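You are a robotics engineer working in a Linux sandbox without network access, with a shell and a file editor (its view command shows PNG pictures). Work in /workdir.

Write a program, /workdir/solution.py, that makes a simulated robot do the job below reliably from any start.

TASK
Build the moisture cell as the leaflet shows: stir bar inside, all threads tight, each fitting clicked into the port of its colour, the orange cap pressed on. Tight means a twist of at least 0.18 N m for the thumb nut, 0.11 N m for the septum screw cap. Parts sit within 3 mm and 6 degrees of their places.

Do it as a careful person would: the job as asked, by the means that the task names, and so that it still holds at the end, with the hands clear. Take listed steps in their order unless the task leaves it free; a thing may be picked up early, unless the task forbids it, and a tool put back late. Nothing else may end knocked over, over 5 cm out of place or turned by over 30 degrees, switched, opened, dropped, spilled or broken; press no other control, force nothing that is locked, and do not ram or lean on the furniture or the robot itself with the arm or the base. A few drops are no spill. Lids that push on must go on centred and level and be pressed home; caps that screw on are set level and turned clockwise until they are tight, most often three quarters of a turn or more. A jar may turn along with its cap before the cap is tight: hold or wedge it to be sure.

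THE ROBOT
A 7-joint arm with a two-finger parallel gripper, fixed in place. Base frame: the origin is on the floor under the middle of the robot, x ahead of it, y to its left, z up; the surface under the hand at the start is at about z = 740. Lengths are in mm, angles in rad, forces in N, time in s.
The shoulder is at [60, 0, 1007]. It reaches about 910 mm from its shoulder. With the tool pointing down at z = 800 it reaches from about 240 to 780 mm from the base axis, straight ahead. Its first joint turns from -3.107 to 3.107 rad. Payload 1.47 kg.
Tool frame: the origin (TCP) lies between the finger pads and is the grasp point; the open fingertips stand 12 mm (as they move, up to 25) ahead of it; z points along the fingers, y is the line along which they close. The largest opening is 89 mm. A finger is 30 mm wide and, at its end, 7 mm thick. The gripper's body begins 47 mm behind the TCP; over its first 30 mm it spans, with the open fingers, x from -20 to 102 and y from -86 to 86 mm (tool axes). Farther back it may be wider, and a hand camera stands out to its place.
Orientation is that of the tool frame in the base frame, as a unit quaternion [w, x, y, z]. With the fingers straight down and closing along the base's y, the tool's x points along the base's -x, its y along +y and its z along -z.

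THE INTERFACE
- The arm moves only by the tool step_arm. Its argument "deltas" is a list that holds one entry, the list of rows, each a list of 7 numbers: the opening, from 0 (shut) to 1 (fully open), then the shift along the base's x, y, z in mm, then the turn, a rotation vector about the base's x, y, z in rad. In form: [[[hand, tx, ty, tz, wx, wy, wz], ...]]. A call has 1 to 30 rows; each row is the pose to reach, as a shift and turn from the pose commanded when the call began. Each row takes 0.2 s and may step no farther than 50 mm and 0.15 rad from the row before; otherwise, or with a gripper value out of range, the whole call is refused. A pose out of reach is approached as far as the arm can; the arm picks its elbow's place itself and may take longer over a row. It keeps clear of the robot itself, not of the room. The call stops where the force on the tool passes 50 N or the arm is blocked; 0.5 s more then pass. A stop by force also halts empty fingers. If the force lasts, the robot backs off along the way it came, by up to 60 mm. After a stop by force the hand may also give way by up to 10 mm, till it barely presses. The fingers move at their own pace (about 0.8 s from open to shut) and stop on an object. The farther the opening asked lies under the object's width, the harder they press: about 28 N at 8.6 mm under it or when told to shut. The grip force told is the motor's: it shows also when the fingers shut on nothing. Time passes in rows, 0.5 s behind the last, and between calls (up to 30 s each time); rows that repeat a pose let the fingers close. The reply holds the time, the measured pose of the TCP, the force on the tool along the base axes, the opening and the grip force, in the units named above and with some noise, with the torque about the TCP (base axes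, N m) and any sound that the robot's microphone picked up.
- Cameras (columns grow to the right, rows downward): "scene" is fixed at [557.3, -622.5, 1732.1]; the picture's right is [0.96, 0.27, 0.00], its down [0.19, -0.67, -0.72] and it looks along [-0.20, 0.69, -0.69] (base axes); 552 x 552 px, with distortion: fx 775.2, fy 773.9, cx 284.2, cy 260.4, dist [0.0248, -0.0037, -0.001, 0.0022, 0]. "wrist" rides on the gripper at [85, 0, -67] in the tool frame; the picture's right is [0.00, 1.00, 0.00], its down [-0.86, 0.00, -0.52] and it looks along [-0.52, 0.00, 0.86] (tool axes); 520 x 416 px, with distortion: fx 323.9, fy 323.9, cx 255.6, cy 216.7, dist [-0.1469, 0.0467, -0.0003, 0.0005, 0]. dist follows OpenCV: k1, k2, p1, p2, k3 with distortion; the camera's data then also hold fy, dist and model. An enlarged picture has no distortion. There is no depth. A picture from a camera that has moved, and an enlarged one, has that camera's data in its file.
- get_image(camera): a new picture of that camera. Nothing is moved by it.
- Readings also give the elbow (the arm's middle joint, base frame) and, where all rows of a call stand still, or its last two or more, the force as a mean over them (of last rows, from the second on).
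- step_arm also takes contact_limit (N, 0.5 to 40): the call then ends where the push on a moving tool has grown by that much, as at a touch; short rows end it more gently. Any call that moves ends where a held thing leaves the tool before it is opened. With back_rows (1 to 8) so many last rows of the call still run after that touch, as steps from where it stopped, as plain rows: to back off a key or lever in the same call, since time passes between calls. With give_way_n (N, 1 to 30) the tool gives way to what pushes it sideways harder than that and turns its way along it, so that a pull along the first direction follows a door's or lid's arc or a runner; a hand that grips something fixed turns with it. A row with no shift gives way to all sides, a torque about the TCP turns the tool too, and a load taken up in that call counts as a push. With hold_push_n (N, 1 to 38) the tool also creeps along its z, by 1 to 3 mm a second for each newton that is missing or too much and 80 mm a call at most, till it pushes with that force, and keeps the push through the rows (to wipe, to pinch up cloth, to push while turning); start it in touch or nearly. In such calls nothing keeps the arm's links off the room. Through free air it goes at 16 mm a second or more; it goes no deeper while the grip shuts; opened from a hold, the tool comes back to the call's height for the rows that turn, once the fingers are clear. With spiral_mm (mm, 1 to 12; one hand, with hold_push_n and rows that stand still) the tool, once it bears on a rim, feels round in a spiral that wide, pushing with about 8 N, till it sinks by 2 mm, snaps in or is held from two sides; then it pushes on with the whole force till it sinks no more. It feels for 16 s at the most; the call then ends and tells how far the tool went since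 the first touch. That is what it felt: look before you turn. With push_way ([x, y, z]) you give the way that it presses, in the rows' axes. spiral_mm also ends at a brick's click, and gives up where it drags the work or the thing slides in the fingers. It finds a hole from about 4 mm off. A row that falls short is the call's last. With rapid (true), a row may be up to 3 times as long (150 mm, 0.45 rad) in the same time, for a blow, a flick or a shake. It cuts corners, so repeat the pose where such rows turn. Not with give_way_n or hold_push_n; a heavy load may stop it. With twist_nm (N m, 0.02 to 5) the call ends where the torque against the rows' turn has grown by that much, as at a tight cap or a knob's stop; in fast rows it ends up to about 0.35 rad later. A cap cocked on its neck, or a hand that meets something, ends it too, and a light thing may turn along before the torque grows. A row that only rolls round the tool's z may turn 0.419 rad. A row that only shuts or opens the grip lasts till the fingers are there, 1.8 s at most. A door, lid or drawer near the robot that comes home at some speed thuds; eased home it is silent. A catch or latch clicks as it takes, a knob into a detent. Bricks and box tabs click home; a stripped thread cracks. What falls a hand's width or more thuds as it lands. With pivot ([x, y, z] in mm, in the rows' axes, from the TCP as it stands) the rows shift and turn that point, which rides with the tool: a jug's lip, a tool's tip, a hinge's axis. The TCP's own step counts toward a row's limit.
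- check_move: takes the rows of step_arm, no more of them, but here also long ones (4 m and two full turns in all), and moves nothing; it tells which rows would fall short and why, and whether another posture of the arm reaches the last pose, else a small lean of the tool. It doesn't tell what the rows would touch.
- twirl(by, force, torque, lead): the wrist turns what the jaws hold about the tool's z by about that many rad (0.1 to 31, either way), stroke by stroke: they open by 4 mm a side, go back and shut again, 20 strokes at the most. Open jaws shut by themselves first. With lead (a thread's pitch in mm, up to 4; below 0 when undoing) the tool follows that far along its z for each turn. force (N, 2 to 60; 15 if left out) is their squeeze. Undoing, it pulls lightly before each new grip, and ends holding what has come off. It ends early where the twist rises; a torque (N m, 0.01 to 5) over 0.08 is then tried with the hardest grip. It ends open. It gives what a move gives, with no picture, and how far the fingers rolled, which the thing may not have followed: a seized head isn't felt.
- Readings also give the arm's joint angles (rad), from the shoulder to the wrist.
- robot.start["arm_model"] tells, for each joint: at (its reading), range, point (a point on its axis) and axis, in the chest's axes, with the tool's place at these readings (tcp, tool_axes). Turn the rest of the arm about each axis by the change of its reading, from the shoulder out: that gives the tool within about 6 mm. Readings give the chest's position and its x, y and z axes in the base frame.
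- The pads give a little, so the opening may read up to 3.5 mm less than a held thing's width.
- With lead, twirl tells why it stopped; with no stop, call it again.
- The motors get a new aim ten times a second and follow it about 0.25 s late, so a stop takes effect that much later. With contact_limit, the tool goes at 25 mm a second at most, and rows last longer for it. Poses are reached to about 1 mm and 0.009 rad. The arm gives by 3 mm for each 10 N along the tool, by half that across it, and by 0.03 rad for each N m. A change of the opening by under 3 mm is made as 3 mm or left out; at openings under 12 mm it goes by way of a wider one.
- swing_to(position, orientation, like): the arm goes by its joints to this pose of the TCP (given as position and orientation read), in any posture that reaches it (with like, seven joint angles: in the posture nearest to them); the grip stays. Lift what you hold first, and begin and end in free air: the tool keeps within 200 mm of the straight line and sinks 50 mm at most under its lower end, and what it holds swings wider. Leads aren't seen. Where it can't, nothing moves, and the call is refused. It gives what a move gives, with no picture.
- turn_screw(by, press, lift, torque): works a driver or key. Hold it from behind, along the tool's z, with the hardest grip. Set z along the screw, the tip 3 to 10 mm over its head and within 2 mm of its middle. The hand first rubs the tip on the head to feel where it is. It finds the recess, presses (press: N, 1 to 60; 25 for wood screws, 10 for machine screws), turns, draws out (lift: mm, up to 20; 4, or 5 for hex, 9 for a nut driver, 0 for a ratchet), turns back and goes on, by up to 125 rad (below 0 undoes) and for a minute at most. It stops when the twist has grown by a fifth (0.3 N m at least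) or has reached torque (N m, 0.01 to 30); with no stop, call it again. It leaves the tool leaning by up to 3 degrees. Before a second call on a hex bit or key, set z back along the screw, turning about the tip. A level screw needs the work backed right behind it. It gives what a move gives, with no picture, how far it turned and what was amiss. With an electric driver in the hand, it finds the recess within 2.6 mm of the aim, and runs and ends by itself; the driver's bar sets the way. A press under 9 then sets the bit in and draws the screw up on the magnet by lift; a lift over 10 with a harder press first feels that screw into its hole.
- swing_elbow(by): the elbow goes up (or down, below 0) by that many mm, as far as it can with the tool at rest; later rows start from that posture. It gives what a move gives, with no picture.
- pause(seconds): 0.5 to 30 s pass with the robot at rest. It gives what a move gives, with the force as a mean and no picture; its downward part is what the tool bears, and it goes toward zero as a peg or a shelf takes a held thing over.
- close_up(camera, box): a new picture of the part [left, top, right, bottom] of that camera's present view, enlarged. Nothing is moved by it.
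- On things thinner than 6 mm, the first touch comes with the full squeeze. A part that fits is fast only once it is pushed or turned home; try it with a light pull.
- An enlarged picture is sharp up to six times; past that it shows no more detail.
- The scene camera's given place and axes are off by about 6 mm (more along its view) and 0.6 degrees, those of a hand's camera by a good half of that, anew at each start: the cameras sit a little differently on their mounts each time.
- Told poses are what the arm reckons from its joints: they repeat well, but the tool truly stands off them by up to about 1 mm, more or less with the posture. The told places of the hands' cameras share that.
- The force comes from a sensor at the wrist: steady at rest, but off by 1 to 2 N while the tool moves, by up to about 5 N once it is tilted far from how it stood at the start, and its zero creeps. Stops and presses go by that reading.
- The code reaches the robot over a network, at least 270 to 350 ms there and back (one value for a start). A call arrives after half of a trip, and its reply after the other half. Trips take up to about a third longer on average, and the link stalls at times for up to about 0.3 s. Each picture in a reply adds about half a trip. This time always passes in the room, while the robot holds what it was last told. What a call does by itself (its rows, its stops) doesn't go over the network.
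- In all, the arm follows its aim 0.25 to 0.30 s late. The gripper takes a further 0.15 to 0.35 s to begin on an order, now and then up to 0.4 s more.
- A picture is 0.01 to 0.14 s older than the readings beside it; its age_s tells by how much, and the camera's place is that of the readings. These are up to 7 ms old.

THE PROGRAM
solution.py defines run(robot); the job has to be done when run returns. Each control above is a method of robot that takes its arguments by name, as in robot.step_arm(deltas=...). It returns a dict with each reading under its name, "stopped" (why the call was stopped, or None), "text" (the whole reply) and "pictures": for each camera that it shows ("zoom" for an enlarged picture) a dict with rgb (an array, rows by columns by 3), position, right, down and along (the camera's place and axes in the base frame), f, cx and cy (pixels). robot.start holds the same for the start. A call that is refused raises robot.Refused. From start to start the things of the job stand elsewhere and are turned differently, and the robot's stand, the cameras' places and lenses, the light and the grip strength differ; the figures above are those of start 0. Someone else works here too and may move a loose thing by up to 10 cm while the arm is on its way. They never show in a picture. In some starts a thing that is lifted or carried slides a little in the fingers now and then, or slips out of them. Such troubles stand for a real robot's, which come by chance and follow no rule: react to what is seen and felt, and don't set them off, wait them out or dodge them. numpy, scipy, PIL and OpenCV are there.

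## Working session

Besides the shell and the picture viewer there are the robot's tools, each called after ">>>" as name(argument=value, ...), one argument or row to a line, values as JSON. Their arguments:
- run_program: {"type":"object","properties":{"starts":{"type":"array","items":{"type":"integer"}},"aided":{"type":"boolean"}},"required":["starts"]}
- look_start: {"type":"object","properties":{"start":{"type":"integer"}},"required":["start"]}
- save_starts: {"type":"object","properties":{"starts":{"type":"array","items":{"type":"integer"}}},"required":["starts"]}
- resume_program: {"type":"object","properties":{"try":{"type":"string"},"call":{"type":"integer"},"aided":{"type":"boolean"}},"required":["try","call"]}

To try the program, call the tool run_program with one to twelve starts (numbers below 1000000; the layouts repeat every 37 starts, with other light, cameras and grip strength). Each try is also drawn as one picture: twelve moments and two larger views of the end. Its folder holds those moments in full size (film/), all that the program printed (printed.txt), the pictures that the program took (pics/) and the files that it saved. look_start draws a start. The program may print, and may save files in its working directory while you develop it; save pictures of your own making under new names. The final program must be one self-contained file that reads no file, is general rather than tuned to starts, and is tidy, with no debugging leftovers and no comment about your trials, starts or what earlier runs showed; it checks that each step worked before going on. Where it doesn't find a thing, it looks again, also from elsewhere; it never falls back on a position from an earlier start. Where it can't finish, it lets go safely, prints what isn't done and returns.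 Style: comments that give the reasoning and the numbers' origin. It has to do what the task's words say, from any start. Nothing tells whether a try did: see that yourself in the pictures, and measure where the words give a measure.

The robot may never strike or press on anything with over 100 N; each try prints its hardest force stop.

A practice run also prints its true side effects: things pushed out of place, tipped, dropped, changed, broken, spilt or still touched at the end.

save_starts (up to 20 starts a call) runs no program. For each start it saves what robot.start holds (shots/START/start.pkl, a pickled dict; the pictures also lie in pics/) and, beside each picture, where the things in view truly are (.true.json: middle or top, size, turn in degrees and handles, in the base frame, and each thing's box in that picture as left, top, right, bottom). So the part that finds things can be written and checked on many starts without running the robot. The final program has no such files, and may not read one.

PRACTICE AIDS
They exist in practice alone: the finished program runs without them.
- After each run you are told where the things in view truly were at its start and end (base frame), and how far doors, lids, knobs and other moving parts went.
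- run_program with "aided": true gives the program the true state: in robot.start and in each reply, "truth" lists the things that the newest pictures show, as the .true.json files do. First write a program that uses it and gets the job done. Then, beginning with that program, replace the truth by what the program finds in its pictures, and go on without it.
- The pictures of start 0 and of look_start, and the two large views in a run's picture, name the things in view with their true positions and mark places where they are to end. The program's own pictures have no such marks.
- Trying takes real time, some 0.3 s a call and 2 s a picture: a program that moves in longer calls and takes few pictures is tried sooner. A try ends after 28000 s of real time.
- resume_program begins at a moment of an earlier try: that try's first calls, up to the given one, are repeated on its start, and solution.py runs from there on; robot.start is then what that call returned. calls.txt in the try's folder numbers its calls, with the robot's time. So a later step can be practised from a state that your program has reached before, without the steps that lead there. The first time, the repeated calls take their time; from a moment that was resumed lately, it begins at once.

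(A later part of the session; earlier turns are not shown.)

```bash
cd /workdir; cat src/80_eyes*; cat dev/y1.py dev/hook.py dev/ed.py
```

```text
# ---------------------------------------------------------------- looking

SHIFTS = freedoms(np.eye(3))
LEVEL_SHIFTS = freedoms([EX, EY])


class Eyes:
    """Takes the hand camera round, and keeps the bench's record true."""

    def __init__(self, pilot):
        self.pilot, self.arm, self.bench = pilot, pilot.arm, pilot.bench
        self.finder = Finder(self.bench)
        self.bench_colour = None
        self.lost = {}  # for each part whose place is unknown, the point where it was last

    def wide_view(self, point, yaws, distance=450):
        """The bench round a point, with wide open fingers; None if no such view is in reach."""
        self.pilot.set_jaws(FULL_OPEN)
        # With a pitch of 0.54 the camera looks straight down.
        poses = [self.arm.viewpoint(point, distance, yaw, pitch) for yaw in yaws for pitch in (0.54, 0.35, 0.7, 0.15)]
        return self.arm.look() if self.pilot.go_to_any(poses) else None

    def wide_views(self, stations, aside=0.0):
        """Views of places given in the base's frame, taken from the nearer end of the row on."""
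        base = self.bench.base.pose
        points = [base([x, y, 0]) for x, y in stations]
        if norm(points[-1] - self.arm.pose.p) < norm(points[0] - self.arm.pose.p):
            points.reverse()
        views = [self.wide_view(point, [base.yaw + math.pi / 2 + aside]) for point in points]
        return [view for view in views if view]

    def first_glances(self):
        yield View(self.arm.robot.start['pictures']['scene'])
        shoulder = self.arm.linkage.shoulder * [1, 1, 0] + UP * self.bench.level
        for way in bearing(self.arm.pose.p - shoulder) + np.array([0, 0.7, -0.7, -1.4, -2.1]):
            if view := self.wide_view(shoulder + heading(way) * 480, [way], 480):
                yield view
                yield View(self.arm.call('get_image', camera='scene')['pictures']['scene'])

    def get_bearings(self):
        """Finds the base and the leaflet, calibrates the hand camera on the base, and finds all else."""
        arm, bench = self.arm, self.bench
        bench.base.pose = next(filter(None, map(self.finder.find_base, self.first_glances())), None)
        if bench.base.pose is None:
            raise Trouble('the base was not found')
        # The fingers hide all but the middle 240 mm of the near side, so the stations are 220 apart.
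        views = self.wide_views([(x, -35) for x in (-330, -110, 110, 330)])
        if len(views) < 2:
            raise Trouble('the bench could not be surveyed')
        base = bench.base.pose
        nearest = min(views, key=lambda view: norm(view.eye - base.p))
        guesses = [base.turned(turn(UP * yaw), base.p) for yaw in (-0.04, 0, 0.04)]
        base = fit([nearest], BASE.solids, search(nearest, BASE.solids, None, guesses, 35)[0], LEVEL_MOVES, (4, 2))[0]
        bench.base.pose = base
        self.finder.find_leaflet(views)
        arm.mount, bench.base.pose, agreement = calibrate(views + self.views_round_base(), base)
        if agreement < 0.5:
            raise Trouble('the hand camera could not be calibrated')
        bench.level = bench.base.pose.p[2] - BASE_SINK
        self.finder.find_leaflet(views)
        for view in views:
            view.balance(bench.shapes())
        self.bench_colour = np.median([np.median(view.bench_colour.reshape(-1, 3), axis=0) for view in views], axis=0)
        self.finder.find_area(views)
        things = bench.parts[:10] + bench.stands + bench.parts[10:]
        self.identify(things, views, 1)
        rounds = self.rounds(views)
        while not all(thing.pose for thing in things) and (views := next(rounds, None)):
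            self.identify(things, views)

    def views_round_base(self):
        """Close views of the base's ring and studs from all sides, upright and leaning."""
        arm, base = self.arm, self.bench.base.pose
        marks = base(np.vstack([solid.corners() for solid in BASE_MARKS]))
        outward = bearing(base.p - arm.linkage.shoulder)
        return [arm.look(marks, 15) for aside, pitch in ((-2.4, 0.1), (-1.4, 0.8), (0, 0.1), (1.4, 0.8), (2.4, 0.1))
                if self.pilot.go_to_any([arm.viewpoint(base([0, 10, 75]), distance, outward + aside, pitch)
                                         for distance in (215, 250, 290)])]

    def identify(self, things, views, ways=4):
        """Looks in some views for those of the things that are missing, resting in up to so many ways."""
        for thing in things:
            if thing.pose is None:
                self.finder.find(thing, views, thing.kind.rests[:max(ways, 2 * (thing.kind is SIEVE))])

    def rounds(self, views=(), point=None):
        """Gives sets of wide views: one round a point, if there is one, then rows over the bench from other sides."""
        if point is not None:
            point = point * [1, 1, 0] + UP * self.bench.level
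            if view := self.wide_view(point, bearing(point - self.arm.linkage.shoulder) + np.array([0, 0.8, -0.8]), 380):
                view.balance(self.bench.shapes())
                yield [view]
        for stations, aside in (([(x, -110) for x in (-400, -200, 0, 200, 400)], 0.0),
                                ([(x, 110) for x in (-330, -110, 110, 330)], 0.5),
                                ([(x, 0) for x in (-420, -210, 0, 210, 420)], -0.7)):
            fresh = self.wide_views(stations, aside)
            for view in fresh:
                view.balance(self.bench.shapes())
            views = [*views[-4:], *fresh]
            yield views

    def find_again(self, thing):
        """Looks for a part that isn't where it was: first round that place, then all over the bench.

        One that has fallen, or seems to be just where it was missed, may lean on something and is studied."""
        fell, likely, studied = thing in self.lost, None, []
        point, thing.pose = thing.middle if thing.pose else self.lost.get(thing), None
        if (lift := self.bench.level + 150 - self.arm.pose.p[2]) > 0:
            self.arm.shift(UP * lift)  # well over the part, wherever it now is
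        for views in self.rounds(point=point):
            hunch = self.finder.find(thing, views, thing.kind.rests)
            if thing.pose and not fell and (point is None or norm((thing.middle - point)[:2]) > 12):
                break
            likely, thing.pose = likely or thing.pose, None
            for place, radius in ((hunch and hunch(thing.kind.middle), 35), (point, 70)):
                if thing.pose is None and place is not None and not any(
                        norm((place - other)[:2]) + radius < wide + 20 for other, wide in studied):
                    studied.append((place, radius))
                    self.study(thing, place, radius)
            if thing.pose:
                break
        thing.pose = thing.pose or likely
        if thing.pose is None:
            raise Trouble(f'the {thing.kind.name} was not found')
        self.lost.pop(thing, None)

    def study(self, thing, point, radius):
        """Looks from three sides for a part that has fallen within a radius of a point."""
        self.pilot.set_jaws(FULL_OPEN)
        point, reach, views = np.array([*point[:2], self.bench.level + 15]), radius + thing.kind.size, []
        for _ in self.stations(point + [heading(spin) * radius / 2 for spin in SPINS[::2]], 170 + reach, (), 0.1):
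            views.append(self.close_up(point[None], reach, ()))
            views[-1].balance(self.bench.shapes())
        if len(views) > 1:
            self.finder.find_fallen(thing, views, point, radius)
        for other in self.bench.parts if thing.pose else ():
            if (other is not thing and other.pose and self.bench.clearance(other.kind, other.pose) < 1
                    and norm(other.middle - thing.middle) < other.kind.size + thing.kind.size + 20):
                self.finder.recheck(other, views)

    def covered(self, tool, points, skip):
        """The share of some points that things hide from the camera while the tool is at a pose."""
        eye = self.arm.camera_at(tool).p
        return np.mean(np.any([hidden(place.local(points), place.local(eye), solids)
                               for solids, place in self.bench.shapes(skip)], axis=0))

    def stations(self, points, distance, skip, pitch=-0.15, used=()):
        """Goes to see some points from three sides, less the directions that are used up; the clearest views first.

        Far out, or beside the leaflet, the views have to differ in pitch instead."""
        arm, used = self.arm, list(used)
        ranked = [(self.covered(tool, points, skip) + abs(extra), tool) for extra in (0, -0.5, 0.5) for yaw in SPINS[::2]
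                  for tool in [arm.viewpoint(points.mean(0), distance, yaw, pitch + extra)]]
        poses = [tool for _, tool in sorted(ranked, key=lambda pair: pair[0])]
        while len(used) < 3:
            poses = [tool for tool in poses if all(angle_between(arm.camera_at(tool).axis, way) > 0.45 for way in used)]
            if not poses or not self.pilot.go_to_any(poses):
                return
            used.append(arm.camera_at(arm.pose).axis)
            yield

    def close_up(self, points, border, skip):
        """An enlarged picture of some points, with all things but those to skip as screens."""
        view = self.arm.look(points, border)
        view.bench_colour = self.bench_colour
        middle = np.mean(points, axis=0)
        view.screens = self.bench.screens(view.eye, middle, np.linalg.norm(points - middle, axis=1).max(), skip)
        return view

    def inspect(self, thing):
        """Measures a loose part from close by; gives its pose, or None if it isn't within 12 mm."""
        kind, pose = thing.kind, thing.pose
        view = self.close_up(pose(husk(kind)), 18, (thing,))
        view.balance(self.bench.shapes())
        turns = leans(pose) or kind.period
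        guesses = [pose.turned(turn(UP * yaw), thing.middle) for yaw in (np.linspace(-0.24, 0.24, 9) if turns else [0])]
        pose, _ = search(view, kind.solids, kind.skin, guesses, 12, 0.35)
        pose, share = fit([view], kind.solids, pose, LEVEL_MOVES if turns else LEVEL_SHIFTS)
        score = evidence([view], kind.solids, kind.skin, pose, 0.8)
        note('inspect', kind.name, pose.p - thing.pose.p, share, score, show=(view, kind.solids, pose))
        return pose if score > 0.2 and share > 0.36 else None

    def sight(self, host, view):
        """How far from its recorded place a fixed thing appears: the arm's own error differs from posture
        to posture, by about 0.5 mm. Nought if the picture doesn't tell."""
        solids = BASE_MARKS if host.kind is BASE else host.kind.solids
        found, _ = search(view, solids, None, [host.pose], 2.0, 0.3)
        found, share = fit([view], solids, found, SHIFTS, (1.0, 0.6, 0.4, 0.3), (1, 1, 10))
        drift = (found.p - host.pose.p) * [1, 1, 0]
        note('sight', host.kind.name, found.p - host.pose.p, share, show=(view, solids, found))
        return drift if share > 0.45 and norm(drift) < 2.5 else np.zeros(3)

    def in_hand(self, view):
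        """The carried part's pose in tool axes as a picture shows it, and how well its edges fit.

        The pads keep it in their middle plane, so it can slide and swing in that but hardly otherwise."""
        kind, tool = self.pilot.carried.kind, view.tool
        x, y, z = tool.R.T
        pose, moves = tool * self.pilot.seat, freedoms([x, y, z], [x, y, z])
        firm = 0.3 if kind in (LID, RING) else 20
        fits = []
        for slide, swing in itertools.product((0, 3, 7), (0, 0.1, -0.1)):
            guess = pose.turned(turn(y * swing), tool(UP * 15)).shifted(-UP * slide)
            found, share = fit([view], kind.solids, guess, moves, (2, 1.2, 0.7, 0.4, 0.3), (0.3, 1, 0.3, firm, 0.3, firm))
            fits.append((share - 0.008 * slide - 0.2 * abs(swing), found))
        share, pose = max(fits, key=lambda pair: pair[0])
        note('in hand', (tool.inverse() * pose).p - self.pilot.seat.p,
             rotvec_of((tool.inverse() * pose).R @ self.pilot.seat.R.T), share, show=(view, kind.solids, pose))
        return tool.inverse() * pose, share

    def stations_round(self, thing, pose):
        """Goes to look at a part on the cell from three sides, beginning where it is if the view is good."""
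        arm, middle = self.arm, pose(thing.kind.middle)
        camera, used = arm.camera_at(arm.pose), []
        if arm.pose.axis[2] < -0.85 and norm(camera.p - middle) < 260 and angle_between(camera.axis, middle - camera.p) < 0.5:
            used.append(unit(middle - camera.p))
            yield
        yield from self.stations(pose(husk(thing.kind)), 215, (thing,), used=used)

    def on_cell(self, thing, goal, host):
        """The pose in which a part stands at or over its place, from where the hand is; None if it isn't seen."""
        kind = thing.kind
        view = self.close_up(goal(husk(kind)), 20, (thing, host))
        view.screens.append((kind.solids, goal))
        goal = goal.shifted(self.sight(host, view))
        view.screens = self.bench.screens(view.eye, goal(kind.middle), kind.size + 15, (thing,))
        # One picture hardly tells height from distance, but the small parts have next to no sideways play.
        sideways = 1 if kind in (GLASS, RING, LID) else 30
        poses = [fit([view], kind.solids, goal.shifted(UP * height), SHIFTS, (1.5, 0.8, 0.4, 0.3),
                     (sideways, sideways, 0.01))[0] for height in (0, 3, 6, 9, 13)]
        # Through the screw cap's hole the septum shows.
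        skin = [np.char.replace(kind.skin[0], 'black', 'red'), kind.skin[1]] if kind is SCREW_CAP else kind.skin
        # Much of a part is hidden once it is built in, so what is in sight has to do.
        scores = [score * min(1, share / 0.2)
                  for _, score, share in (sweep(view, kind.solids, skin, pose, 0.4, 0.2) for pose in poses)]
        pose = poses[int(np.argmax(scores))]
        note('on cell', kind.name, pose.p - goal.p, np.array(scores), show=(view, kind.solids, pose))
        return pose if max(scores) > 0.2 else None

    def bar_in_glass(self, glass):
        """Looks straight down into the glass; gives the pose of the stir bar on its floor, or None."""
        arm, floor = self.arm, glass.pose(UP * (GLASS_FLOOR + BAR.radius))
        for yaw in arm.pose.yaw + np.array([0, 1.6, -1.6]):
            if self.pilot.go_to_any([arm.viewpoint(floor, 250, yaw + aside, 0.54) for aside in (0, 0.5, -0.5, 1, -1)]):
                view = self.close_up(floor[None], 32, (glass,))
                view.screens = []
                poses = [upright(floor, spin) * Pose(-EX * BAR.middle[2], turn(EY * math.pi / 2)) for spin in SPINS[:12]]
                pose, _ = search(view, BAR.solids, None, poses, 18)
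                pose, share = fit([view], BAR.solids, pose, LEVEL_MOVES)
                note('bar', pose(BAR.middle) - floor, share, evidence([view], BAR.solids, None, pose, 0.4),
                     show=(view, BAR.solids, pose))
                if share > 0.5:
                    return pose
        return None
SKIP=(); RESUME=None
def done_hook(name):
    j=DEV['job']
    if DEV['truth']: log('truth',[(t['name'],j.bench.base.pose.local(t['centre']),t['tilt']) for t in DEV['truth'] if NAMES.get(t['name'],t['name'])==name])
    save_state(j,'%02d'%(15-len(j.to_do)))
_gb=Eyes.get_bearings
def _gb2(self):
    if not RESUME: _gb(self); self.arm.shift(UP*1); save_state(DEV['job'],'00')
Eyes.get_bearings=_gb2
_co=Build.carry_out
def _co2(self,step):
    if step.thing.kind not in SKIP: _co(self,step)
Build.carry_out=_co2
_bi=Build.__init__
def _bi2(self,robot):
    S=RESUME and pickle.load(open('/workdir/runs/%s.pkl'%RESUME,'rb'))
    DEV['start']=S['start'] if S else robot.start; DEV['job']=self
    _bi(self,Proxy(robot,DEV['start']))
    if S:
        load_state(self,S); self.to_do=self.to_do[15-S['todo']:]
        if 'position' in robot.start: self.arm.reading=robot.start
        else: self.arm.call('pause',seconds=0.5); DEV['n']=S['n']+1
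Build.__init__=_bi2
_run=run
def run(robot):
    try: _run(robot)
    except Exception:
        log(traceback.format_exc()); raise
    log('END',time.time()-DEV['t0'])
# ---- development hooks
import pickle, time, os, traceback
np.set_printoptions(precision=2, suppress=True, linewidth=220)
LOG=open('log.txt','w',buffering=1)
def log(*a): print(*a,file=LOG)
DEV={'n':0,'pics':0,'truth':None,'t0':time.time()}
_call=Arm.call
def _logged(self, control, **k):
    DEV['n']+=1
    t=time.time()
    try: r=_call(self,control,**k)
    except Trouble as e:
        DEV['n']-=1; log(DEV['n'],control,'REFUSED',e); raise
    if r.get('truth'): DEV['truth']=r['truth']
    if control in('get_image','close_up'):
        P=dict(list(r['pictures'].values())[0]); P['width']=self.width; P['truth']=r.get('truth'); P['q']=self.reading['joint angles']; P['tcp']=self.reading['position']
        pickle.dump(P,open('p%03d.pkl'%DEV['n'],'wb'))
        log(DEV['n'],control,r.get('position'))
    elif 'position' in r:
        a={x:y for x,y in k.items() if x not in('deltas','position','orientation','like')}
        if 'deltas' in k: a=(len(k['deltas'][0]),np.array(k['deltas'][0][-1]),a)
        extra=[l for l in r['text'].splitlines() if l.split(':')[0] not in ('t','position','orientation','wrist_force','mean force','torque','width','grip_force','joint angles','elbow','chest position','chest axes',"joints allow a turn about the tool's z of")]
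        log(DEV['n'],control,a,'t',r['t'],'p',r['position'],'F',r.get('mean force',r['wrist_force']),'T',r['torque'],'w',r['width'],r['grip_force'],*(['q',r['joint angles'],'dq %.2f'%np.abs(np.array(k['like'])-r['joint angles']).max()] if 'like' in k else []),*extra,'%.1fs'%(time.time()-t))
    return r
Arm.call=_logged
class Proxy:
    def __init__(s,robot,start): s._r=robot; s.start=start
    def __getattr__(s,k): return getattr(s._r,k)
def resumed_arm(robot,folder):
    arm=Arm(Proxy(robot,pickle.load(open('/workdir/runs/%s/start.pkl'%folder,'rb'))))
    if 'position' in robot.start: arm.reading=robot.start
    else: arm.call('pause',seconds=0.5)
    return arm

def note(*a,show=None):
    if a[0]=='DONE': done_hook(a[1])
    log('#',*[round(x,2) if isinstance(x,float) else x for x in a])
    if show:
        view,solids,pose=show
        f='o%03d.png'%DEV['n']
        im=cv2.imread(f) if os.path.exists(f) else np.ascontiguousarray(view.rgb[...,::-1].clip(0,255).astype(np.uint8))
        P,T=outline(solids,pose,view.eye,4/view.scale(pose.p)); P=P[view.sees(pose(P))]
        for u in view.project(pose(P)): cv2.circle(im,(int(u[0]*8),int(u[1]*8)),5,(0,255,0),-1,cv2.LINE_AA,3)
        cv2.imwrite(f,im)
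NAMES={'cell stir bar':'stir bar','cell lid':'lid','platinum electrode':'electrode','drying tube cap':'orange cap'}
def truth_of(thing,bench):
    T=[t for t in DEV['truth'] or [] if NAMES.get(t['name'],t['name'])==thing.kind.name]
    return [(bench.base.pose.local(t['centre']),t['tilt'],t['yaw']) for t in T]
def save_state(job,tag):
    b=job.bench; every=[b.base,b.leaflet]+b.stands+b.parts
    pickle.dump(dict(poses=[(t.pose and (t.pose.p,t.pose.R),0) for t in every],todo=len(job.to_do),level=b.level,mount=(job.arm.mount.p,job.arm.mount.R),area=job.eyes.finder.area,colour=job.eyes.bench_colour,opening=job.arm.opening,start=DEV['start'],n=DEV['n']),open('state_%s.pkl'%tag,'wb'))
    log('=== STATE',tag,'call',DEV['n'])
def load_state(job,S):
    b=job.bench; every=[b.base,b.leaflet]+b.stands+b.parts
    for t,(p,f) in zip(every,S['poses']): t.pose=p and Pose(*p)
    b.level=S['level']; job.arm.mount=Pose(*S['mount']); job.eyes.finder.area=S['area']; job.eyes.bench_colour=S['colour']; job.arm.opening=S['opening']; DEV['n']=S['n']
def sub(f,a,b,n=1):
    p='/workdir/src/'+f; s=open(p).read(); assert s.count(a)>=1,(f,a); assert n!=1 or s.count(a)==1,(f,a,s.count(a)); open(p,'w').write(s.replace(a,b))
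def between(f,a,b,new):
    p='/workdir/src/'+f; s=open(p).read(); i=s.index(a); j=s.index(b,i) if b else len(s); open(p,'w').write(s[:i]+new+s[j:])
GEO,VIS,KIT,ARM,BEN,FIN,GRA,EYE,HAN,BUI='10_geometry.py 20_vision.py 30_kit.py 40_arm.py 50_bench.py 60_finding.py 70_grasps.py 80_eyes.py 85_hands.py 90_build.py'.split()
```

```bash
cd /workdir; grep -n "STATE" runs/021_start16/log.txt; awk '$1>=74 && $1<=110 || /^#/' runs/021_start16/log.txt | sed -n 1,90p | cut -c1-330; cat dev/t55.py
```

```text
46:=== STATE 00 call 26
81:=== STATE 01 call 51
113:=== STATE 02 call 74
# find lid 0.64
# find seal ring 0.81
# find drain tube 0.43
# find dosing tip 0.47
# find electrode 0.46
# find port stopper 0.51
# find drying tube 0.56
# find orange cap 0.76
# find sieve cartridge 0.66
# find septum 0.7
# find rack 0.59
# find stopper stand 0.68
# find septum stand 0.6
# find sieve stand 0.43
# find glass cell 0.47
# find thumb nut 0.76
# find thumb nut 0.67
# find septum screw cap 0.76
# find stir bar 0.58
# plan glass cell (np.float64(2.1765964875707016), np.float64(0.03626373964057524), array([-0.56,  0.  , -0.83]), array([-6. ,  0. , 51.8]))
# inspect glass cell [ 1.41 -1.04  0.  ] 0.48 0.36
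# in hand [ 0.16 -0.24 -0.19] [ 0.  0. -0.] 0.62
# in hand [ 0.08 -0.31 -0.05] [ 0.  0. -0.] 0.57
# sight base [-0.13  0.4  -0.18] 0.8
# touch -0.0 [ 0.2   0.3   1.4  -0.04 -0.01 -0.01]
# sight base [-0.01 -0.03 -0.11] 0.75
# on cell glass cell [-0.38 -0.19 -1.05] [0.46 0.29 0.24 0.19 0.22]
# DONE glass cell
# plan stir bar (np.float64(0.7718421052631579), np.float64(5.864926410662475e-09), array([-1.,  0., -0.]), array([-2.,  0., 12.]))
# inspect stir bar [1.21 0.22 0.  ] 0.82 0.59
# in hand [-0.65 -0.08  1.33] [ 0.  -0.1 -0. ] 0.67
# in hand [-0.75 -0.08  1.25] [ 0.  -0.1 -0. ] 0.66
# sight glass cell [-0.03  0.33  0.07] 0.58
74 close_up None
# bar [ 8.08 -5.99  0.  ] 0.86 0.65
# DONE stir bar
# plan seal ring (np.float64(2.8), np.float64(3.839621346733364e-09), array([ 0.,  0., -1.]), array([ 0. , 40.7,  6.8]))
75 step_arm (2, array([0.29, 0.  , 0.  , 0.  , 0.  , 0.  , 0.  ]), {}) t 154.7 p [415.8, 471.3, 926.8] F [-0.14, 0.04, 0.23] T [0.0, -0.02, 0.01] w 25.5 0.0 2.3s
76 swing_to {} t 158.7 p [50.6, 678.8, 886.3] F [0.0, 0.0, 0.0] T [-0.01, -0.01, 0.0] w 25.5 0.0 q [1.566, 0.843, 0.035, 1.035, -0.031, 1.265, -0.489] dq 0.04 4.7s
77 swing_to {} t 159.9 p [50.8, 678.7, 816.9] F [-0.3, 0.0, -0.4] T [0.0, -0.05, -0.02] w 25.5 0.1 q [1.59, 0.901, -0.009, 1.136, 0.003, 1.107, -0.504] dq 0.01 2.3s
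78 close_up None
# inspect seal ring [0.48 0.11 0.  ] 0.83 0.66
79 step_arm (2, array([  0.29,   0.57,   0.48, -30.24,   0.  ,   0.  ,   0.  ]), {}) t 161.7 p [51.2, 679.5, 786.9] F [0.2, 0.2, 0.4] T [-0.03, 0.01, 0.0] w 25.5 0.1 2.0s
80 step_arm (4, array([  0.29,  -0.  ,  -0.  , -15.24,   0.  ,   0.  ,   0.  ]), {'contact_limit': 4.0}) t 163.3 p [51.2, 679.3, 771.0] F [0.2, 0.1, 0.2] T [-0.03, 0.01, 0.01] w 25.5 0.1 2.5s
81 step_arm (2, array([0., 0., 0., 0., 0., 0., 0.]), {}) t 165.2 p [51.2, 679.3, 771.2] F [0.17, 0.09, 0.22] T [-0.03, 0.0, 0.02] w 10.8 28.0 4.9s
82 close_up None
# in hand [ 0.56  0.3  -0.09] [ 0.  0. -0.] 0.82
83 step_arm (1, array([ 0.,  0.,  0., 30.,  0.,  0.,  0.]), {}) t 167.1 p [51.5, 680.3, 802.2] F [0.2, 0.2, 0.3] T [-0.04, 0.02, 0.0] w 10.8 27.6 4.5s
84 swing_to {} t 170.2 p [414.1, 417.0, 993.2] F [0.1, 0.2, -0.2] T [-0.03, 0.01, 0.0] w 10.8 28.2 q [0.878, 0.244, -0.012, 1.66, 0.005, 1.237, -1.499] dq 0.01 10.4s
85 swing_to {} t 172.2 p [414.7, 415.3, 923.8] F [0.0, 0.2, 0.0] T [-0.05, -0.01, 0.0] w 10.8 28.0 q [0.864, 0.29, -0.002, 1.799, 0.003, 1.051, -1.499] dq 0.01 5.1s
86 step_arm (2, array([  0.  ,   0.16,  -0.02, -30.6 ,  -0.  ,  -0.  ,  -0.  ]), {}) t 173.4 p [415.3, 415.7, 893.3] F [0.3, 0.1, 0.2] T [-0.04, 0.03, -0.01] w 10.8 28.5 2.8s
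87 close_up None
# in hand [-0.69  0.22 -1.11] [0.01 0.02 0.  ] 0.37
# sight glass cell [-0.26 -0.1  -0.04] 0.61
88 step_arm (1, array([  0.  ,  -0.7 ,  -0.52, -12.1 ,   0.  ,   0.  ,  -0.  ]), {}) t 175.3 p [414.0, 415.1, 881.2] F [-0.1, 0.3, 0.2] T [-0.06, -0.02, 0.0] w 10.8 27.5 3.2s
89 step_arm (1, array([0.  , 0.3 , 0.07, 0.03, 0.  , 0.  , 0.  ]), {}) t 176.3 p [414.9, 415.1, 880.8] F [0.2, 0.1, 0.1] T [-0.04, 0.03, 0.0] w 10.8 27.7 2.0s
90 step_arm (6, array([  0.  ,  -0.  ,  -0.  , -13.55,   0.  ,   0.  ,   0.  ]), {'contact_limit': 4.0}) t 178.5 p [414.7, 415.4, 871.2] F [0.5, 0.5, 0.6] T [-0.04, 0.01, -0.01] w 10.8 28.0 stopped in row 6: the force on the tool changed by as much as was asked; the commanded pose now lies on the row's line, as far along as the 
# touch 1.95 [ 0.3   0.4   0.5   0.   -0.02 -0.01]
91 step_arm (2, array([ 0.  , -1.18, -1.36, -5.26, -0.01,  0.01, -0.  ]), {}) t 179.7 p [414.1, 414.7, 870.9] F [-0.3, -0.3, 6.8] T [-0.05, -0.03, 0.0] w 10.8 28.0 3.5s
# pushed 0.65 [-0.5  -0.4   6.7  -0.01 -0.06  0.  ] False
92 step_arm (2, array([ 0.  ,  1.07,  1.4 ,  5.54,  0.01, -0.01,  0.  ]), {}) t 181.0 p [414.3, 414.7, 871.1] F [0.5, 0.3, 0.4] T [-0.02, 0.0, 0.0] w 10.8 27.5 4.7s
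93 step_arm (2, array([0.24, 0.  , 0.  , 0.  , 0.  , 0.  , 0.  ]), {}) t 182.6 p [414.3, 414.7, 871.0] F [-0.04, -0.12, 0.1] T [-0.03, 0.02, 0.0] w 21.6 0.1 4.7s
94 step_arm (5, array([ 0.24,  0.  ,  0.  , 12.  ,  0.  ,  0.  ,  0.  ]), {}) t 184.4 p [414.9, 414.8, 883.5] F [0.0, 0.0, -0.2] T [-0.02, -0.01, 0.0] w 21.6 0.1 4.0s
95 step_arm (1, array([ 0.24,  0.  ,  0.  , 30.  ,  0.  ,  0.  ,  0.  ]), {}) t 185.5 p [414.3, 414.6, 912.9] F [-0.3, 0.5, -0.4] T [-0.1, -0.06, 0.0] w 21.6 0.0 1.8s
96 close_up None
# sight glass cell [-0.58 -0.52 -0.08] 0.47
# on cell seal ring [-0.07  0.37  0.19] [0.01 0.01 0.   0.01 0.01]
97 swing_to {} t 189.1 p [438.6, 412.9, 932.4] F [-0.2, 0.1, -0.4] T [-0.01, -0.04, 0.0] w 21.6 0.1 q [0.824, 0.321, -0.024, 1.731, 0.091, 1.08, 0.103] dq 0.03 10.5s
98 swing_to {} t 191.9 p [462.9, 410.1, 953.6] F [0.0, 0.3, -0.6] T [-0.05, 0.0, 0.01] w 21.6 0.1 q [0.74, 0.339, 0.003, 1.656, 0.161, 1.121, 1.724] dq 0.01 7.3s
99 close_up None
# sight glass cell [ 0.38 -0.04  0.  ] 0.67
# on cell seal ring [ 0.34 -0.2   0.72] [0.02 0.01 0.01 0.01 0.01]
100 swing_to {} t 196.3 p [444.0, 483.5, 952.3] F [0.0, 0.4, -0.4] T [-0.06, 0.0, -0.01] w 21.6 0.0 q [0.925, 0.656, 0.014, 1.141, -0.099, 1.466, -0.618] dq 0.01 9.4s
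101 close_up None
# sight glass cell [ 0.54  1.37 -0.07] 0.57
# on cell seal ring [-0.21  0.11 -0.54] [0.02 0.01 0.01 0.01 0.01]
# TROUBLE the seal ring is not at its place
102 close_up None
# sight glass cell [ 0.5   1.39 -0.08] 0.6
# on cell seal ring [0.08 0.15 0.26] [0.02 0.01 0.01 0.01 0.01]
103 swing_to {} t 201.5 p [462.6, 410.2, 953.8] F [0.0, 0.5, -0.2] T [-0.08, -0.02, 0.01] w 21.6 0.1 q [0.77, 0.332, -0.031, 1.665, 0.175, 1.114, 1.712] dq 0.03 8.8s
104 close_up None
# sight glass cell [0.38 0.27 0.02] 0.65
# on cell seal ring [ 0.37 -0.09  0.79] [0.02 0.01 0.01 0.01 0.01]
105 swing_to {} t 205.1 p [435.5, 437.3, 951.7] F [0.2, 0.2, -0.4] T [-0.02, 0.01, -0.01] w 21.6 0.1 q [0.846, 0.358, 0.019, 1.623, -0.01, 1.147, 0.08] dq 0.03 7.4s
106 swing_to {} t 208.0 p [410.5, 464.4, 953.1] F [0.0, -0.1, -0.3] T [0.0, -0.03, 0.0] w 21.6 0.1 q [0.934, 0.379, 0.056, 1.595, -0.187, 1.166, -1.56] dq 0.06 8.0s
107 close_up None
# sight glass cell [ 0.32  0.43 -0.02] 0.63
# on cell seal ring [-0.23 -0.16  0.47] [0.02 0.01 0.02 0.02 0.01]
108 step_arm (2, array([1., 0., 0., 0., 0., 0., 0.]), {}) t 210.6 p [410.4, 464.3, 952.9] F [0.06, 0.09, -0.44] T [-0.03, -0.01, -0.01] w 88.8 0.1 6.3s
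from tools import *
load_src(globals())
d='021_start16'; arm,b,S=state(globals(),d,'02')
ims=[]
for n in (82,87,96,99,101,110):
    P=pk(f'/workdir/runs/{d}/p{n:03d}.pkl'); v=getview(globals(),d,n,arm,S)
    T=[t for t in v.truth or [] if t['name']=='seal ring']
    print(n,'w',P['width'],[(v.tool.local(t['centre']),t['tilt'],t['yaw'],round(math.degrees(v.tool.yaw))) for t in T])
for s in (1,12,15,18,19,37,40,41,43,44,47):
    d=f'021_start{s}'; arm,b,S=state(globals(),d,'02'); n0=S['n']
    L=open(f'/workdir/runs/{d}/log.txt').read().splitlines()
    for n in [c for c in calls(d,'# in hand') if c>n0][:2]:
        v=getview(globals(),d,n,arm,S); T=[t for t in v.truth or [] if t['name']=='seal ring']
        print(s,n,[(v.tool.local(t['centre']),t['tilt'],round((t['yaw']-math.degrees(v.tool.yaw))%360)) for t in T],pk(f'/workdir/runs/{d}/p{n:03d}.pkl')['width'],end=' | ')
    print()
```

```bash
cd /workdir; cat src/20_vision*; cat dev/tools.py dev/pv.py
```

```text
# ---------------------------------------------------------------- pictures and model fitting

# Hue (degrees), saturation and brightness of the kit's colours, with the bench taken as neutral and 1.
ANY = (-999, 999)
SHADES = {'red': ((-12, 12), (0.4, 1), (0.4, 9)), 'brick': ((0, 18), (0.4, 1), (0.4, 9)),
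          'orange': ((13, 34), (0.5, 1), (0.5, 9)), 'tan': ((22, 44), (0.18, 0.72), (0.45, 9)),
          'yellow': ((42, 62), (0.55, 1), (0.5, 9)), 'green': ((110, 155), (0.35, 1), (0.25, 9)),
          'blue': ((205, 245), (0.4, 1), (0.25, 9)), 'black': (ANY, (0, 0.4), (0, 0.78)),
          'grey': (ANY, (0, 0.16), (0.45, 1.7)), 'light': (ANY, (0, 0.16), (0.9, 9)),
          'pale': (ANY, (0, 0.16), (1.15, 9)), 'white': (ANY, (0, 0.16), (1.3, 9)),
          'dim': (ANY, (0, 0.3), (0.3, 1.15)), 'dark': (ANY, (0, 0.4), (0, 0.9))}


class View:
    """One picture with its camera, as told and as corrected."""

    def __init__(self, picture):
        self.rgb = np.asarray(picture['rgb'], np.float32)
        self.size = np.array(self.rgb.shape[1::-1])
        self.focal = np.array([picture['f'], picture.get('fy', picture['f'])])
        self.centre = np.array([picture['cx'], picture['cy']])
        self.lens = np.array(picture.get('dist', np.zeros(5)), float)
        axes = np.column_stack([picture['right'], picture['down'], picture['along']])
        self.told = Pose(picture['position'], Rotation.from_matrix(axes).as_matrix())
        self.camera = self.told
        self.tool = None
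        self.fingers = []  # the robot's own fingers and
        self.screens = []  # whatever else may stand in the way, each as (solids, pose)
        self.bench_colour = np.median(self.rgb.reshape(-1, 3), axis=0)
        self.maps = {}
        self.explained = None  # a mask of the edges that belong to known things

    @property
    def eye(self):
        return self.camera.p

    def project(self, points, camera=None):
        q = (camera or self.camera).local(points)
        depth = np.maximum(q[..., 2], 1e-3)
        x, y = np.clip(q[..., 0] / depth, -1.6, 1.6), np.clip(q[..., 1] / depth, -1.6, 1.6)
        k1, k2, p1, p2, k3 = self.lens
        r2 = x * x + y * y
        radial = 1 + r2 * (k1 + r2 * (k2 + r2 * k3))
        bent = np.stack([x * radial + 2 * p1 * x * y + p2 * (r2 + 2 * x * x),
                         y * radial + p1 * (r2 + 2 * y * y) + 2 * p2 * x * y], -1)
        return bent * self.focal + self.centre

    def at_height(self, pixel, z):
        """Where the ray through a pixel meets the level z."""
        K = np.array([[self.focal[0], 0, self.centre[0]], [0, self.focal[1], self.centre[1]], [0, 0, 1]])
        x, y = cv2.undistortPoints(np.array([[pixel]], float), K, self.lens)[0, 0]
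        ray = self.camera.R @ [x, y, 1]
        return self.eye + ray * (z - self.eye[2]) / ray[2]

    def scale(self, point):
        """Pixels per mm at a point."""
        return self.focal[0] / max(self.camera.local(point)[2], 1.0)

    def shows(self, pixels, border=2):
        return ((pixels >= border) & (pixels < self.size - 1 - border)).all(-1)

    def sees(self, points, border=2):
        """Which points are in the picture with nothing in their way."""
        seen = self.shows(self.project(points), border)
        for solids, pose in self.fingers + self.screens:
            if seen.any():
                seen[seen] = ~hidden(pose.local(points[seen]), pose.local(self.eye), solids)
        return seen

    def covered(self, things, margin=0.0):
        """A mask of the pixels that things, as (solids, pose), take up with a margin in mm."""
        mask = np.zeros(self.rgb.shape[:2], np.uint8)
        for solids, pose in things:
            for solid in solids:
                points = pose(solid.edges(pose.local(self.eye), 8)[0])
                points = points[self.camera.local(points)[:, 2] > 15]
                if len(points) > 2:
                    rim = cv2.convexHull(np.round(self.project(points)).astype(np.int32))
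                    cv2.fillConvexPoly(mask, rim, 1)
                    cv2.polylines(mask, [rim], True, 1, 1 + min(60, round(2 * margin * self.scale(points.mean(0)))))
        return mask > 0

    def balance(self, things):
        """Finds the bench's colour over the picture: a smooth surface through the pixels between things."""
        free = ~self.covered(self.fingers + things, 4)[::6, ::6]
        if free.mean() < 0.05:
            return
        v, u = np.mgrid[-1:1:self.size[1] * 1j, -1:1:self.size[0] * 1j]
        terms = np.stack([np.ones_like(u), u, v, u * u, u * v, v * v], -1)
        known, seen = terms[::6, ::6][free], np.log(cv2.blur(self.rgb, (5, 5))[::6, ::6][free] + 1)
        miss = seen - np.median(seen, axis=0)
        for tolerance in (0.2, 0.12, 0.08):
            weighted = known.T / (1 + (miss ** 2).mean(1) / tolerance ** 2) ** 2
            surface = np.linalg.solve(weighted @ known + np.diag([0, 1, 1, 3, 3, 3]), weighted @ seen)
            miss = seen - known @ surface
        self.bench_colour = np.exp(terms @ surface)
        self.maps.clear()

    def discount(self, things):
        """Blanks the fingers and the edges of known things, so that no other model is matched to them."""
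        self.explained = self.covered(self.fingers, 1).astype(np.uint8)
        for solids, pose in things:
            if self.camera.local(pose.p)[2] > 50:
                points, tangents = outline(solids, pose, self.eye, 4)
                dashes = self.project(pose(points[:, None] + tangents[:, None] * [[-2.5], [2.5]]))
                cv2.polylines(self.explained, np.round(dashes).astype(np.int32), False, 1, round(1 + 2 * self.scale(pose.p)))
        self.maps = {key: image for key, image in self.maps.items() if key[0] != 'slopes'}

    def shrunk(self, image, shrink):
        return cv2.resize(image, None, fx=1 / shrink, fy=1 / shrink, interpolation=cv2.INTER_AREA)

    def hsv(self, shrink):
        if ('hsv', shrink) not in self.maps:
            ratio = self.shrunk((self.rgb / self.bench_colour).astype(np.float32), shrink)
            hsv = cv2.cvtColor(cv2.GaussianBlur(ratio, (0, 0), 0.6), cv2.COLOR_RGB2HSV)
            hsv[..., 0] -= 360 * (hsv[..., 0] > 300)
            self.maps['hsv', shrink] = hsv
        return self.maps['hsv', shrink]

    def shade(self, colour, shrink=1):
        """How well (0 to 1) each pixel has a colour."""
        if (colour, shrink) not in self.maps:
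            (low, high), hsv = np.transpose(SHADES[colour]), self.hsv(shrink)
            outside = np.maximum(low - hsv, hsv - high) / [6, 0.12, 0.2]
            self.maps[colour, shrink] = np.clip(1 - outside, 0, 1).prod(-1).astype(np.float32)
        return self.maps[colour, shrink]

    def slopes(self, shrink):
        """For eight directions, how clearly (0 to 1) an edge with that normal passes each pixel."""
        if ('slopes', shrink) not in self.maps:
            smooth = cv2.GaussianBlur(toned(self.shrunk(self.rgb, shrink)), (0, 0), 0.9)
            gx, gy = (cv2.Sobel(smooth, cv2.CV_32F, dx, 1 - dx) / 3 for dx in (1, 0))
            raw = [np.sqrt(((gx * math.cos(a) + gy * math.sin(a)) ** 2).mean(-1))
                   for a in np.arange(8) * math.pi / 8]
            # Taking off the crosswise slope discounts print, grain and edges that run another way.
            clean = [np.maximum(raw[k] - raw[(k + 4) % 8] - 1, 0) for k in range(8)]
            maps = np.array([m / (m + 9) for m in clean], np.float32)
            if self.explained is not None:
                maps *= 1 - cv2.dilate(self.shrunk(self.explained, shrink), np.ones((3, 3)))
            self.maps['slopes', shrink] = maps
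        return self.maps['slopes', shrink]

    def sample(self, pixels):
        return cv2.remap(self.rgb, pixels.astype(np.float32), None, cv2.INTER_LINEAR, borderMode=cv2.BORDER_REPLICATE)

    def normals(self, points, tangents):
        """Pixels of edge points and the unit normals of the edges there."""
        pixels = self.project(points)
        along = unit(self.project(points + 0.1 * tangents) - pixels)
        return pixels, np.column_stack([-along[:, 1], along[:, 0]])


def toned(rgb):
    """Square-root tone scale: edges between two dark faces count nearly as much as bright ones."""
    return np.sqrt(np.maximum(rgb, 0) + 12) * 22


def find_edges(view, pixels, normals, reach):
    """The strongest near colour step along each normal: its offset in pixels and its height."""
    steps = np.arange(-math.ceil(reach) - 4, math.ceil(reach) + 4.1, 0.5)
    along = normals[:, ::-1] * [1, -1]
    line = pixels[:, None] + steps[None, :, None] * normals[:, None]
    profile = toned(sum(view.sample(line + k * along[:, None]) for k in (-2, -1, 0, 1, 2)) / 5)
    slope = ndimage.gaussian_filter1d(profile, 2.0, axis=1, order=1, mode='nearest')
    strength = np.sqrt((slope ** 2).mean(-1)) * 6
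    mid, before, after = strength[:, 1:-1], strength[:, :-2], strength[:, 2:]
    offsets = steps[1:-1]
    peak = (mid >= before) & (mid > after) & (np.abs(offsets) <= reach)
    best = np.argmax(peak * np.sqrt(mid) * np.exp(-(offsets / reach) ** 2), axis=1)
    k = np.arange(len(best))
    a, b, c = before[k, best], mid[k, best], after[k, best]
    fine = np.clip(0.25 * (a - c) / np.minimum(a - 2 * b + c, -1e-6), -0.25, 0.25)
    return offsets[best] + fine, b * peak[k, best]


def match_edges(view, solids, pose, reach_mm):
    """Pairs the visible model edges with the picture's: own points, found pixels, normals, weights."""
    scale = view.scale(pose.p)
    points, tangents = outline(solids, pose, view.eye, max(0.9, 4 / scale))
    pixels, normals = view.normals(pose(points), tangents @ pose.R.T)
    keep = view.sees(pose(points), 4)
    points, pixels, normals = points[keep], pixels[keep], normals[keep]
    if not len(points):
        return points, pixels, normals, np.zeros(0)
    offsets, strength = find_edges(view, pixels, normals, max(reach_mm * scale, 1.8))
    # Grain gives steps of about 3 on this tone scale; true edges give 10 and more.
    return points, pixels + offsets[:, None] * normals, normals, np.clip((strength - 4) / 14, 0, 1)


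def solve(misfit, x, weights, softness, stiffness):
    """Gauss-Newton with Cauchy weights; `stiffness` ties each unknown weakly to zero."""
    for _ in range(4):
        r = misfit(x)
        J = np.column_stack([(misfit(x + 1e-4 * e) - r) / 1e-4 for e in np.eye(len(x))])
        w = weights / (1 + (r / softness) ** 2)
        A = J.T @ (J * w[:, None]) + np.diag(stiffness)
        x = x - np.linalg.solve(A, J.T @ (w * r) + stiffness * x)
    return x


def nudged(pose, freedom, x, about):
    """The pose after moving by x along the freedoms: rows of (shift in mm, turn in rad about `about`)."""
    move = x @ freedom
    return pose.turned(turn(move[3:]), about).shifted(move[:3])


def freedoms(shifts=(), turns=()):
    """Turns are scaled to 1/30 rad a unit, so that a unit moves a part's edge by about 1 mm."""
    return np.array([[*s, 0, 0, 0] for s in shifts] + [[0, 0, 0, *np.divide(t, 30)] for t in turns], float)


def middle_of(solids):
    corners = np.vstack([solid.corners() for solid in solids])
    return (corners.min(0) + corners.max(0)) / 2


def fit(views, solids, pose, freedom, reaches=(1.5, 0.8, 0.4, 0.3), stiffness=0.002):
    """Moves a model along its freedoms till its edges lie on those of the pictures.

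    Gives the pose and the share of the model's edges that the pictures bear out."""
    start, about = pose, pose(middle_of(solids))
    x = np.zeros(len(freedom))
    stiffness = np.broadcast_to(stiffness, x.shape)
    for reach in reaches:
        pairs = [match_edges(view, solids, pose, reach) for view in views]
        weights = np.concatenate([pair[3] for pair in pairs])
        if weights.sum() < 6:
            return start, 0.0
        scales = [view.scale(about) for view in views]

        def misfit(y):
            moved = nudged(start, freedom, y, about)
            return np.concatenate([((view.project(moved(points)) - found) * normals).sum(1) / scale
                                   for view, scale, (points, found, normals, _) in zip(views, scales, pairs)])

        pixel = np.concatenate([np.full(len(pair[3]), 1 / scale) for pair, scale in zip(pairs, scales)])
        x = solve(misfit, x, weights, np.maximum(reach / 3, 0.5 * pixel), stiffness)
        pose = nudged(start, freedom, x, about)
    close = np.abs(misfit(x)) < np.maximum(0.25, 0.9 * pixel)
    return pose, float((close * np.minimum(weights * 3, 1)).mean())


def score_map(view, solids, skin, pose, radius, grain):
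    """Slides a model over a picture, up to `radius` mm either way in steps of about `grain`.

    Gives the scores (0 to 1), the pixels to a step and the share of the model that is in sight. A score
    is the clearness of the edges under the outline, lessened where the skin's colours are wrong."""
    scale = view.scale(pose(middle_of(solids)))
    shrink = max(1, int(scale * grain + 0.3))
    n = math.ceil(radius * scale / shrink)
    blank = np.zeros((2 * n + 1, 2 * n + 1), np.float32)

    def mean_of(maps, pixels):
        total = blank.copy()
        for image, (u, v) in zip(maps, np.round((pixels + 0.5) / shrink - 0.5).astype(int).tolist()):
            left, top = max(u - n, 0), max(v - n, 0)
            patch = image[top:v + n + 1, left:u + n + 1]
            top, left = top - v + n, left - u + n
            total[top:top + patch.shape[0], left:left + patch.shape[1]] += patch
        return total / len(pixels)

    points, tangents = outline(solids, pose, view.eye, max(1.5, 2.5 * shrink / scale))
    seen = view.sees(pose(points))
    if seen.sum() < 8:
        return blank, shrink, 0.0
    share = seen.mean()
    pixels, normals = view.normals(pose(points[seen]), tangents[seen] @ pose.R.T)
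    ways = np.round(np.arctan2(normals[:, 1], normals[:, 0]) * 8 / math.pi).astype(int) % 8
    scores = mean_of([view.slopes(shrink)[way] for way in ways], pixels)
    if skin:
        colours, spots = skin
        seen = view.sees(pose(spots)) & ~hidden(spots, pose.local(view.eye), solids)
        if not seen.any():
            return blank, shrink, 0.0
        scores *= mean_of([view.shade(colour, shrink) for colour in colours[seen]], view.project(pose(spots[seen]))) ** 2
    return scores, shrink, share


def sweep(view, solids, skin, pose, radius, grain):
    """The best shift of a model in pixels, its score and the share of the model that is in sight."""
    scores, shrink, share = score_map(view, solids, skin, pose, radius, grain)
    v, u = np.unravel_index(np.argmax(scores), scores.shape)
    return (np.array([u, v], float) - len(scores) // 2) * shrink, float(scores[v, u]), share


def search(view, solids, skin, poses, radius, grain=0.5):
    """The best of some poses after sliding each on its level, and its score."""
    best, best_score = poses[0], 0.0
    for pose in poses:
        shift, score, share = sweep(view, solids, skin, pose, radius, grain)
        score *= min(1, share / 0.6)  # a thing that is mostly out of sight proves little
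        if score > best_score:
            middle = pose(middle_of(solids))
            best = pose.shifted(view.at_height(view.project(middle) + shift, middle[2]) - middle)
            best_score = score
    return best, best_score


def evidence(views, solids, skin, pose, slack=1.5):
    """How well all views that have a thing in sight bear its pose out (0 to 1)."""
    scores, shares = np.transpose([sweep(view, solids, skin, pose, slack, slack / 2)[1:] for view in views])
    return float(scores @ shares ** 2 / max(shares @ shares, 0.4))
import pickle, sys, glob, json, os, time
def load_src(g, upto='99'):
    g.setdefault('note',lambda *a,**k:None)
    for f in sorted(glob.glob('/workdir/src/*.py')):
        if os.path.basename(f)[:2]<=upto: exec(compile(open(f).read(),f,'exec'),g)
import numpy as np, cv2
np.set_printoptions(precision=2, suppress=True, linewidth=200)
def pk(f): return pickle.load(open(f,'rb'))
def draw(g, view, things, k=1, spacing=0.8, im=None, col=(0,255,0)):
    if im is None: im=cv2.resize(view.rgb[...,::-1].clip(0,255).astype(np.uint8),None,fx=k,fy=k,interpolation=cv2.INTER_CUBIC)
    for solids,pose in things:
        P,T=g['outline'](solids,pose,view.eye,spacing); P=P[view.sees(pose(P))]
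        for u in view.project(pose(P)):
            u=(u+0.5)*k-0.5
            cv2.circle(im,(int(u[0]*8),int(u[1]*8)),6,col,-1,cv2.LINE_AA,3)
    return im
def grid(ims,cols,out):
    H=max(i.shape[0] for i in ims); W=max(i.shape[1] for i in ims)
    ims=[cv2.copyMakeBorder(i,0,H-i.shape[0],0,W-i.shape[1],0) for i in ims]
    while len(ims)%cols: ims.append(np.zeros_like(ims[0]))
    cv2.imwrite(out,np.vstack([np.hstack(ims[i:i+cols]) for i in range(0,len(ims),cols)]))
def folder(i):
    return f'/workdir/runs/006_start{i}' if i in (2,3) else f'/workdir/runs/009_start{i}'
def pics(d):
    fs=sorted(glob.glob(d+'/p[0-9]*.pkl')); return [pk(f) for f in fs]
def truth(i):
    T=json.load(open(f'/workdir/shots/{i}/pics/000_scene.true.json'))['things']
    return T
NAMES={'glass cell':'GLASS','cell stir bar':'BAR','seal ring':'RING','cell lid':'LID','septum':'SEPTUM','sieve cartridge':'SIEVE','thumb nut':'NUT','septum screw cap':'SCREW_CAP','platinum electrode':'ELECTRODE','dosing tip':'DOSER','drain tube':'DRAIN','port stopper':'STOPPER','drying tube':'TUBE','drying tube cap':'CAP'}

def mkview(g,P,arm):
    v=g['View'](P); v.tool=v.told*arm.camera_in_tool.inverse()
    if 'tcp' in P: v.tool.p=np.array(P['tcp']); v.told=v.tool*arm.camera_in_tool
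    v.camera=v.told*arm.mount; v.fingers=[(g['finger_solids'](P['width']),v.tool)]; return v
def mkarm(g,d):
    class R: start=pk(d+'/start.pkl')
    return g['Arm'](R)

def state(g,d,tag):
    S=pk(f'/workdir/runs/{d}/state_{tag}.pkl')
    class R: start=S['start']
    arm=g['Arm'](R); Pose=g['Pose']; arm.mount=Pose(*S['mount']); b=g['Bench'](arm.linkage.shoulder); b.level=S['level']
    for t,(p,f) in zip([b.base,b.leaflet]+b.stands+b.parts,S['poses']): t.pose=p and Pose(*p); t.fitted=f
    return arm,b,S
def getview(g,d,n,arm,S=None):
    P=pk(f'/workdir/runs/{d}/p{n:03d}.pkl'); v=mkview(g,P,arm); v.truth=P.get('truth')
    if S: v.bench_colour=S['colour']
    return v
def calls(d,pat):
    L=open(f'/workdir/runs/{d}/log.txt').read().splitlines(); out=[]; n=0
    for l in L:
        if l[:1].isdigit(): n=int(l.split()[0])
        if pat in l: out.append(n)
    return out
import sys
from tools import *
d=sys.argv[1]; ims=[]
for n in sys.argv[2].split(','):
    im=np.ascontiguousarray(np.asarray(pk(f'/workdir/runs/{d}/p{int(n):03d}.pkl')['rgb'])[...,::-1]); cv2.putText(im,n,(4,16),0,0.55,(0,0,255),2); ims.append(im)
grid(ims,min(3,len(ims)),'/workdir/v/a.png')
```

```bash
cd /workdir/dev; ls ../runs/021_start16/*.pkl | tr '\n' ' ' | sed 's#../runs/021_start16/##g'; python pv.py 021_start16 82,87,96,99,101,110; python t55.py | head -8
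```

```text
p003.pkl p006.pkl p009.pkl p012.pkl p015.pkl p017.pkl p020.pkl p023.pkl p025.pkl p029.pkl p035.pkl p041.pkl p051.pkl p055.pkl p059.pkl p064.pkl p074.pkl p078.pkl p082.pkl p087.pkl p096.pkl p099.pkl p101.pkl p102.pkl p104.pkl p107.pkl p110.pkl p113.pkl p115.pkl p117.pkl p121.pkl p124.pkl p127.pkl p130.pkl p133.pkl p136.pkl p139.pkl p142.pkl p145.pkl p149.pkl p152.pkl p155.pkl p158.pkl p160.pkl p162.pkl p164.pkl p167.pkl p171.pkl p174.pkl p177.pkl p180.pkl p184.pkl p193.pkl p197.pkl p206.pkl p210.pkl p214.pkl p217.pkl p220.pkl p223.pkl p226.pkl p235.pkl p239.pkl p248.pkl p253.pkl state_00.pkl state_01.pkl state_02.pkl 82 w 10.8 [(array([ 0.05, 41.28, 25.32]), 0, -15.0, 120)]
87 w 10.8 [(array([-0.35, 41.71, 20.31]), 3, 0.0, 135)]
96 w 21.6 [(array([ 0.36, 46.95, 23.49]), 5, 0.0, 135)]
99 w 21.6 [(array([ 0.19, 46.25, 25.01]), 9, 165.0, -60)]
101 w 21.6 [(array([-0.94, 45.92, 23.87]), 10, -45.0, 90)]
110 w 88.8 [(array([ 0.5 , 79.68, 12.3 ]), 31, -80.0, 49)]
1 127 [(array([-0.07, 40.83, 25.73]), 0, 117)] 11.2 | 1 154 [(array([-0.36, 40.36, 27.34]), 0, 126)] 11.2 | 
12 151 [(array([-16.55,  42.39,  22.21]), 0, 55)] 8.3 | 12 154 [(array([-15.63,  42.16,  22.61]), 0, 55)] 8.3 | 
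```

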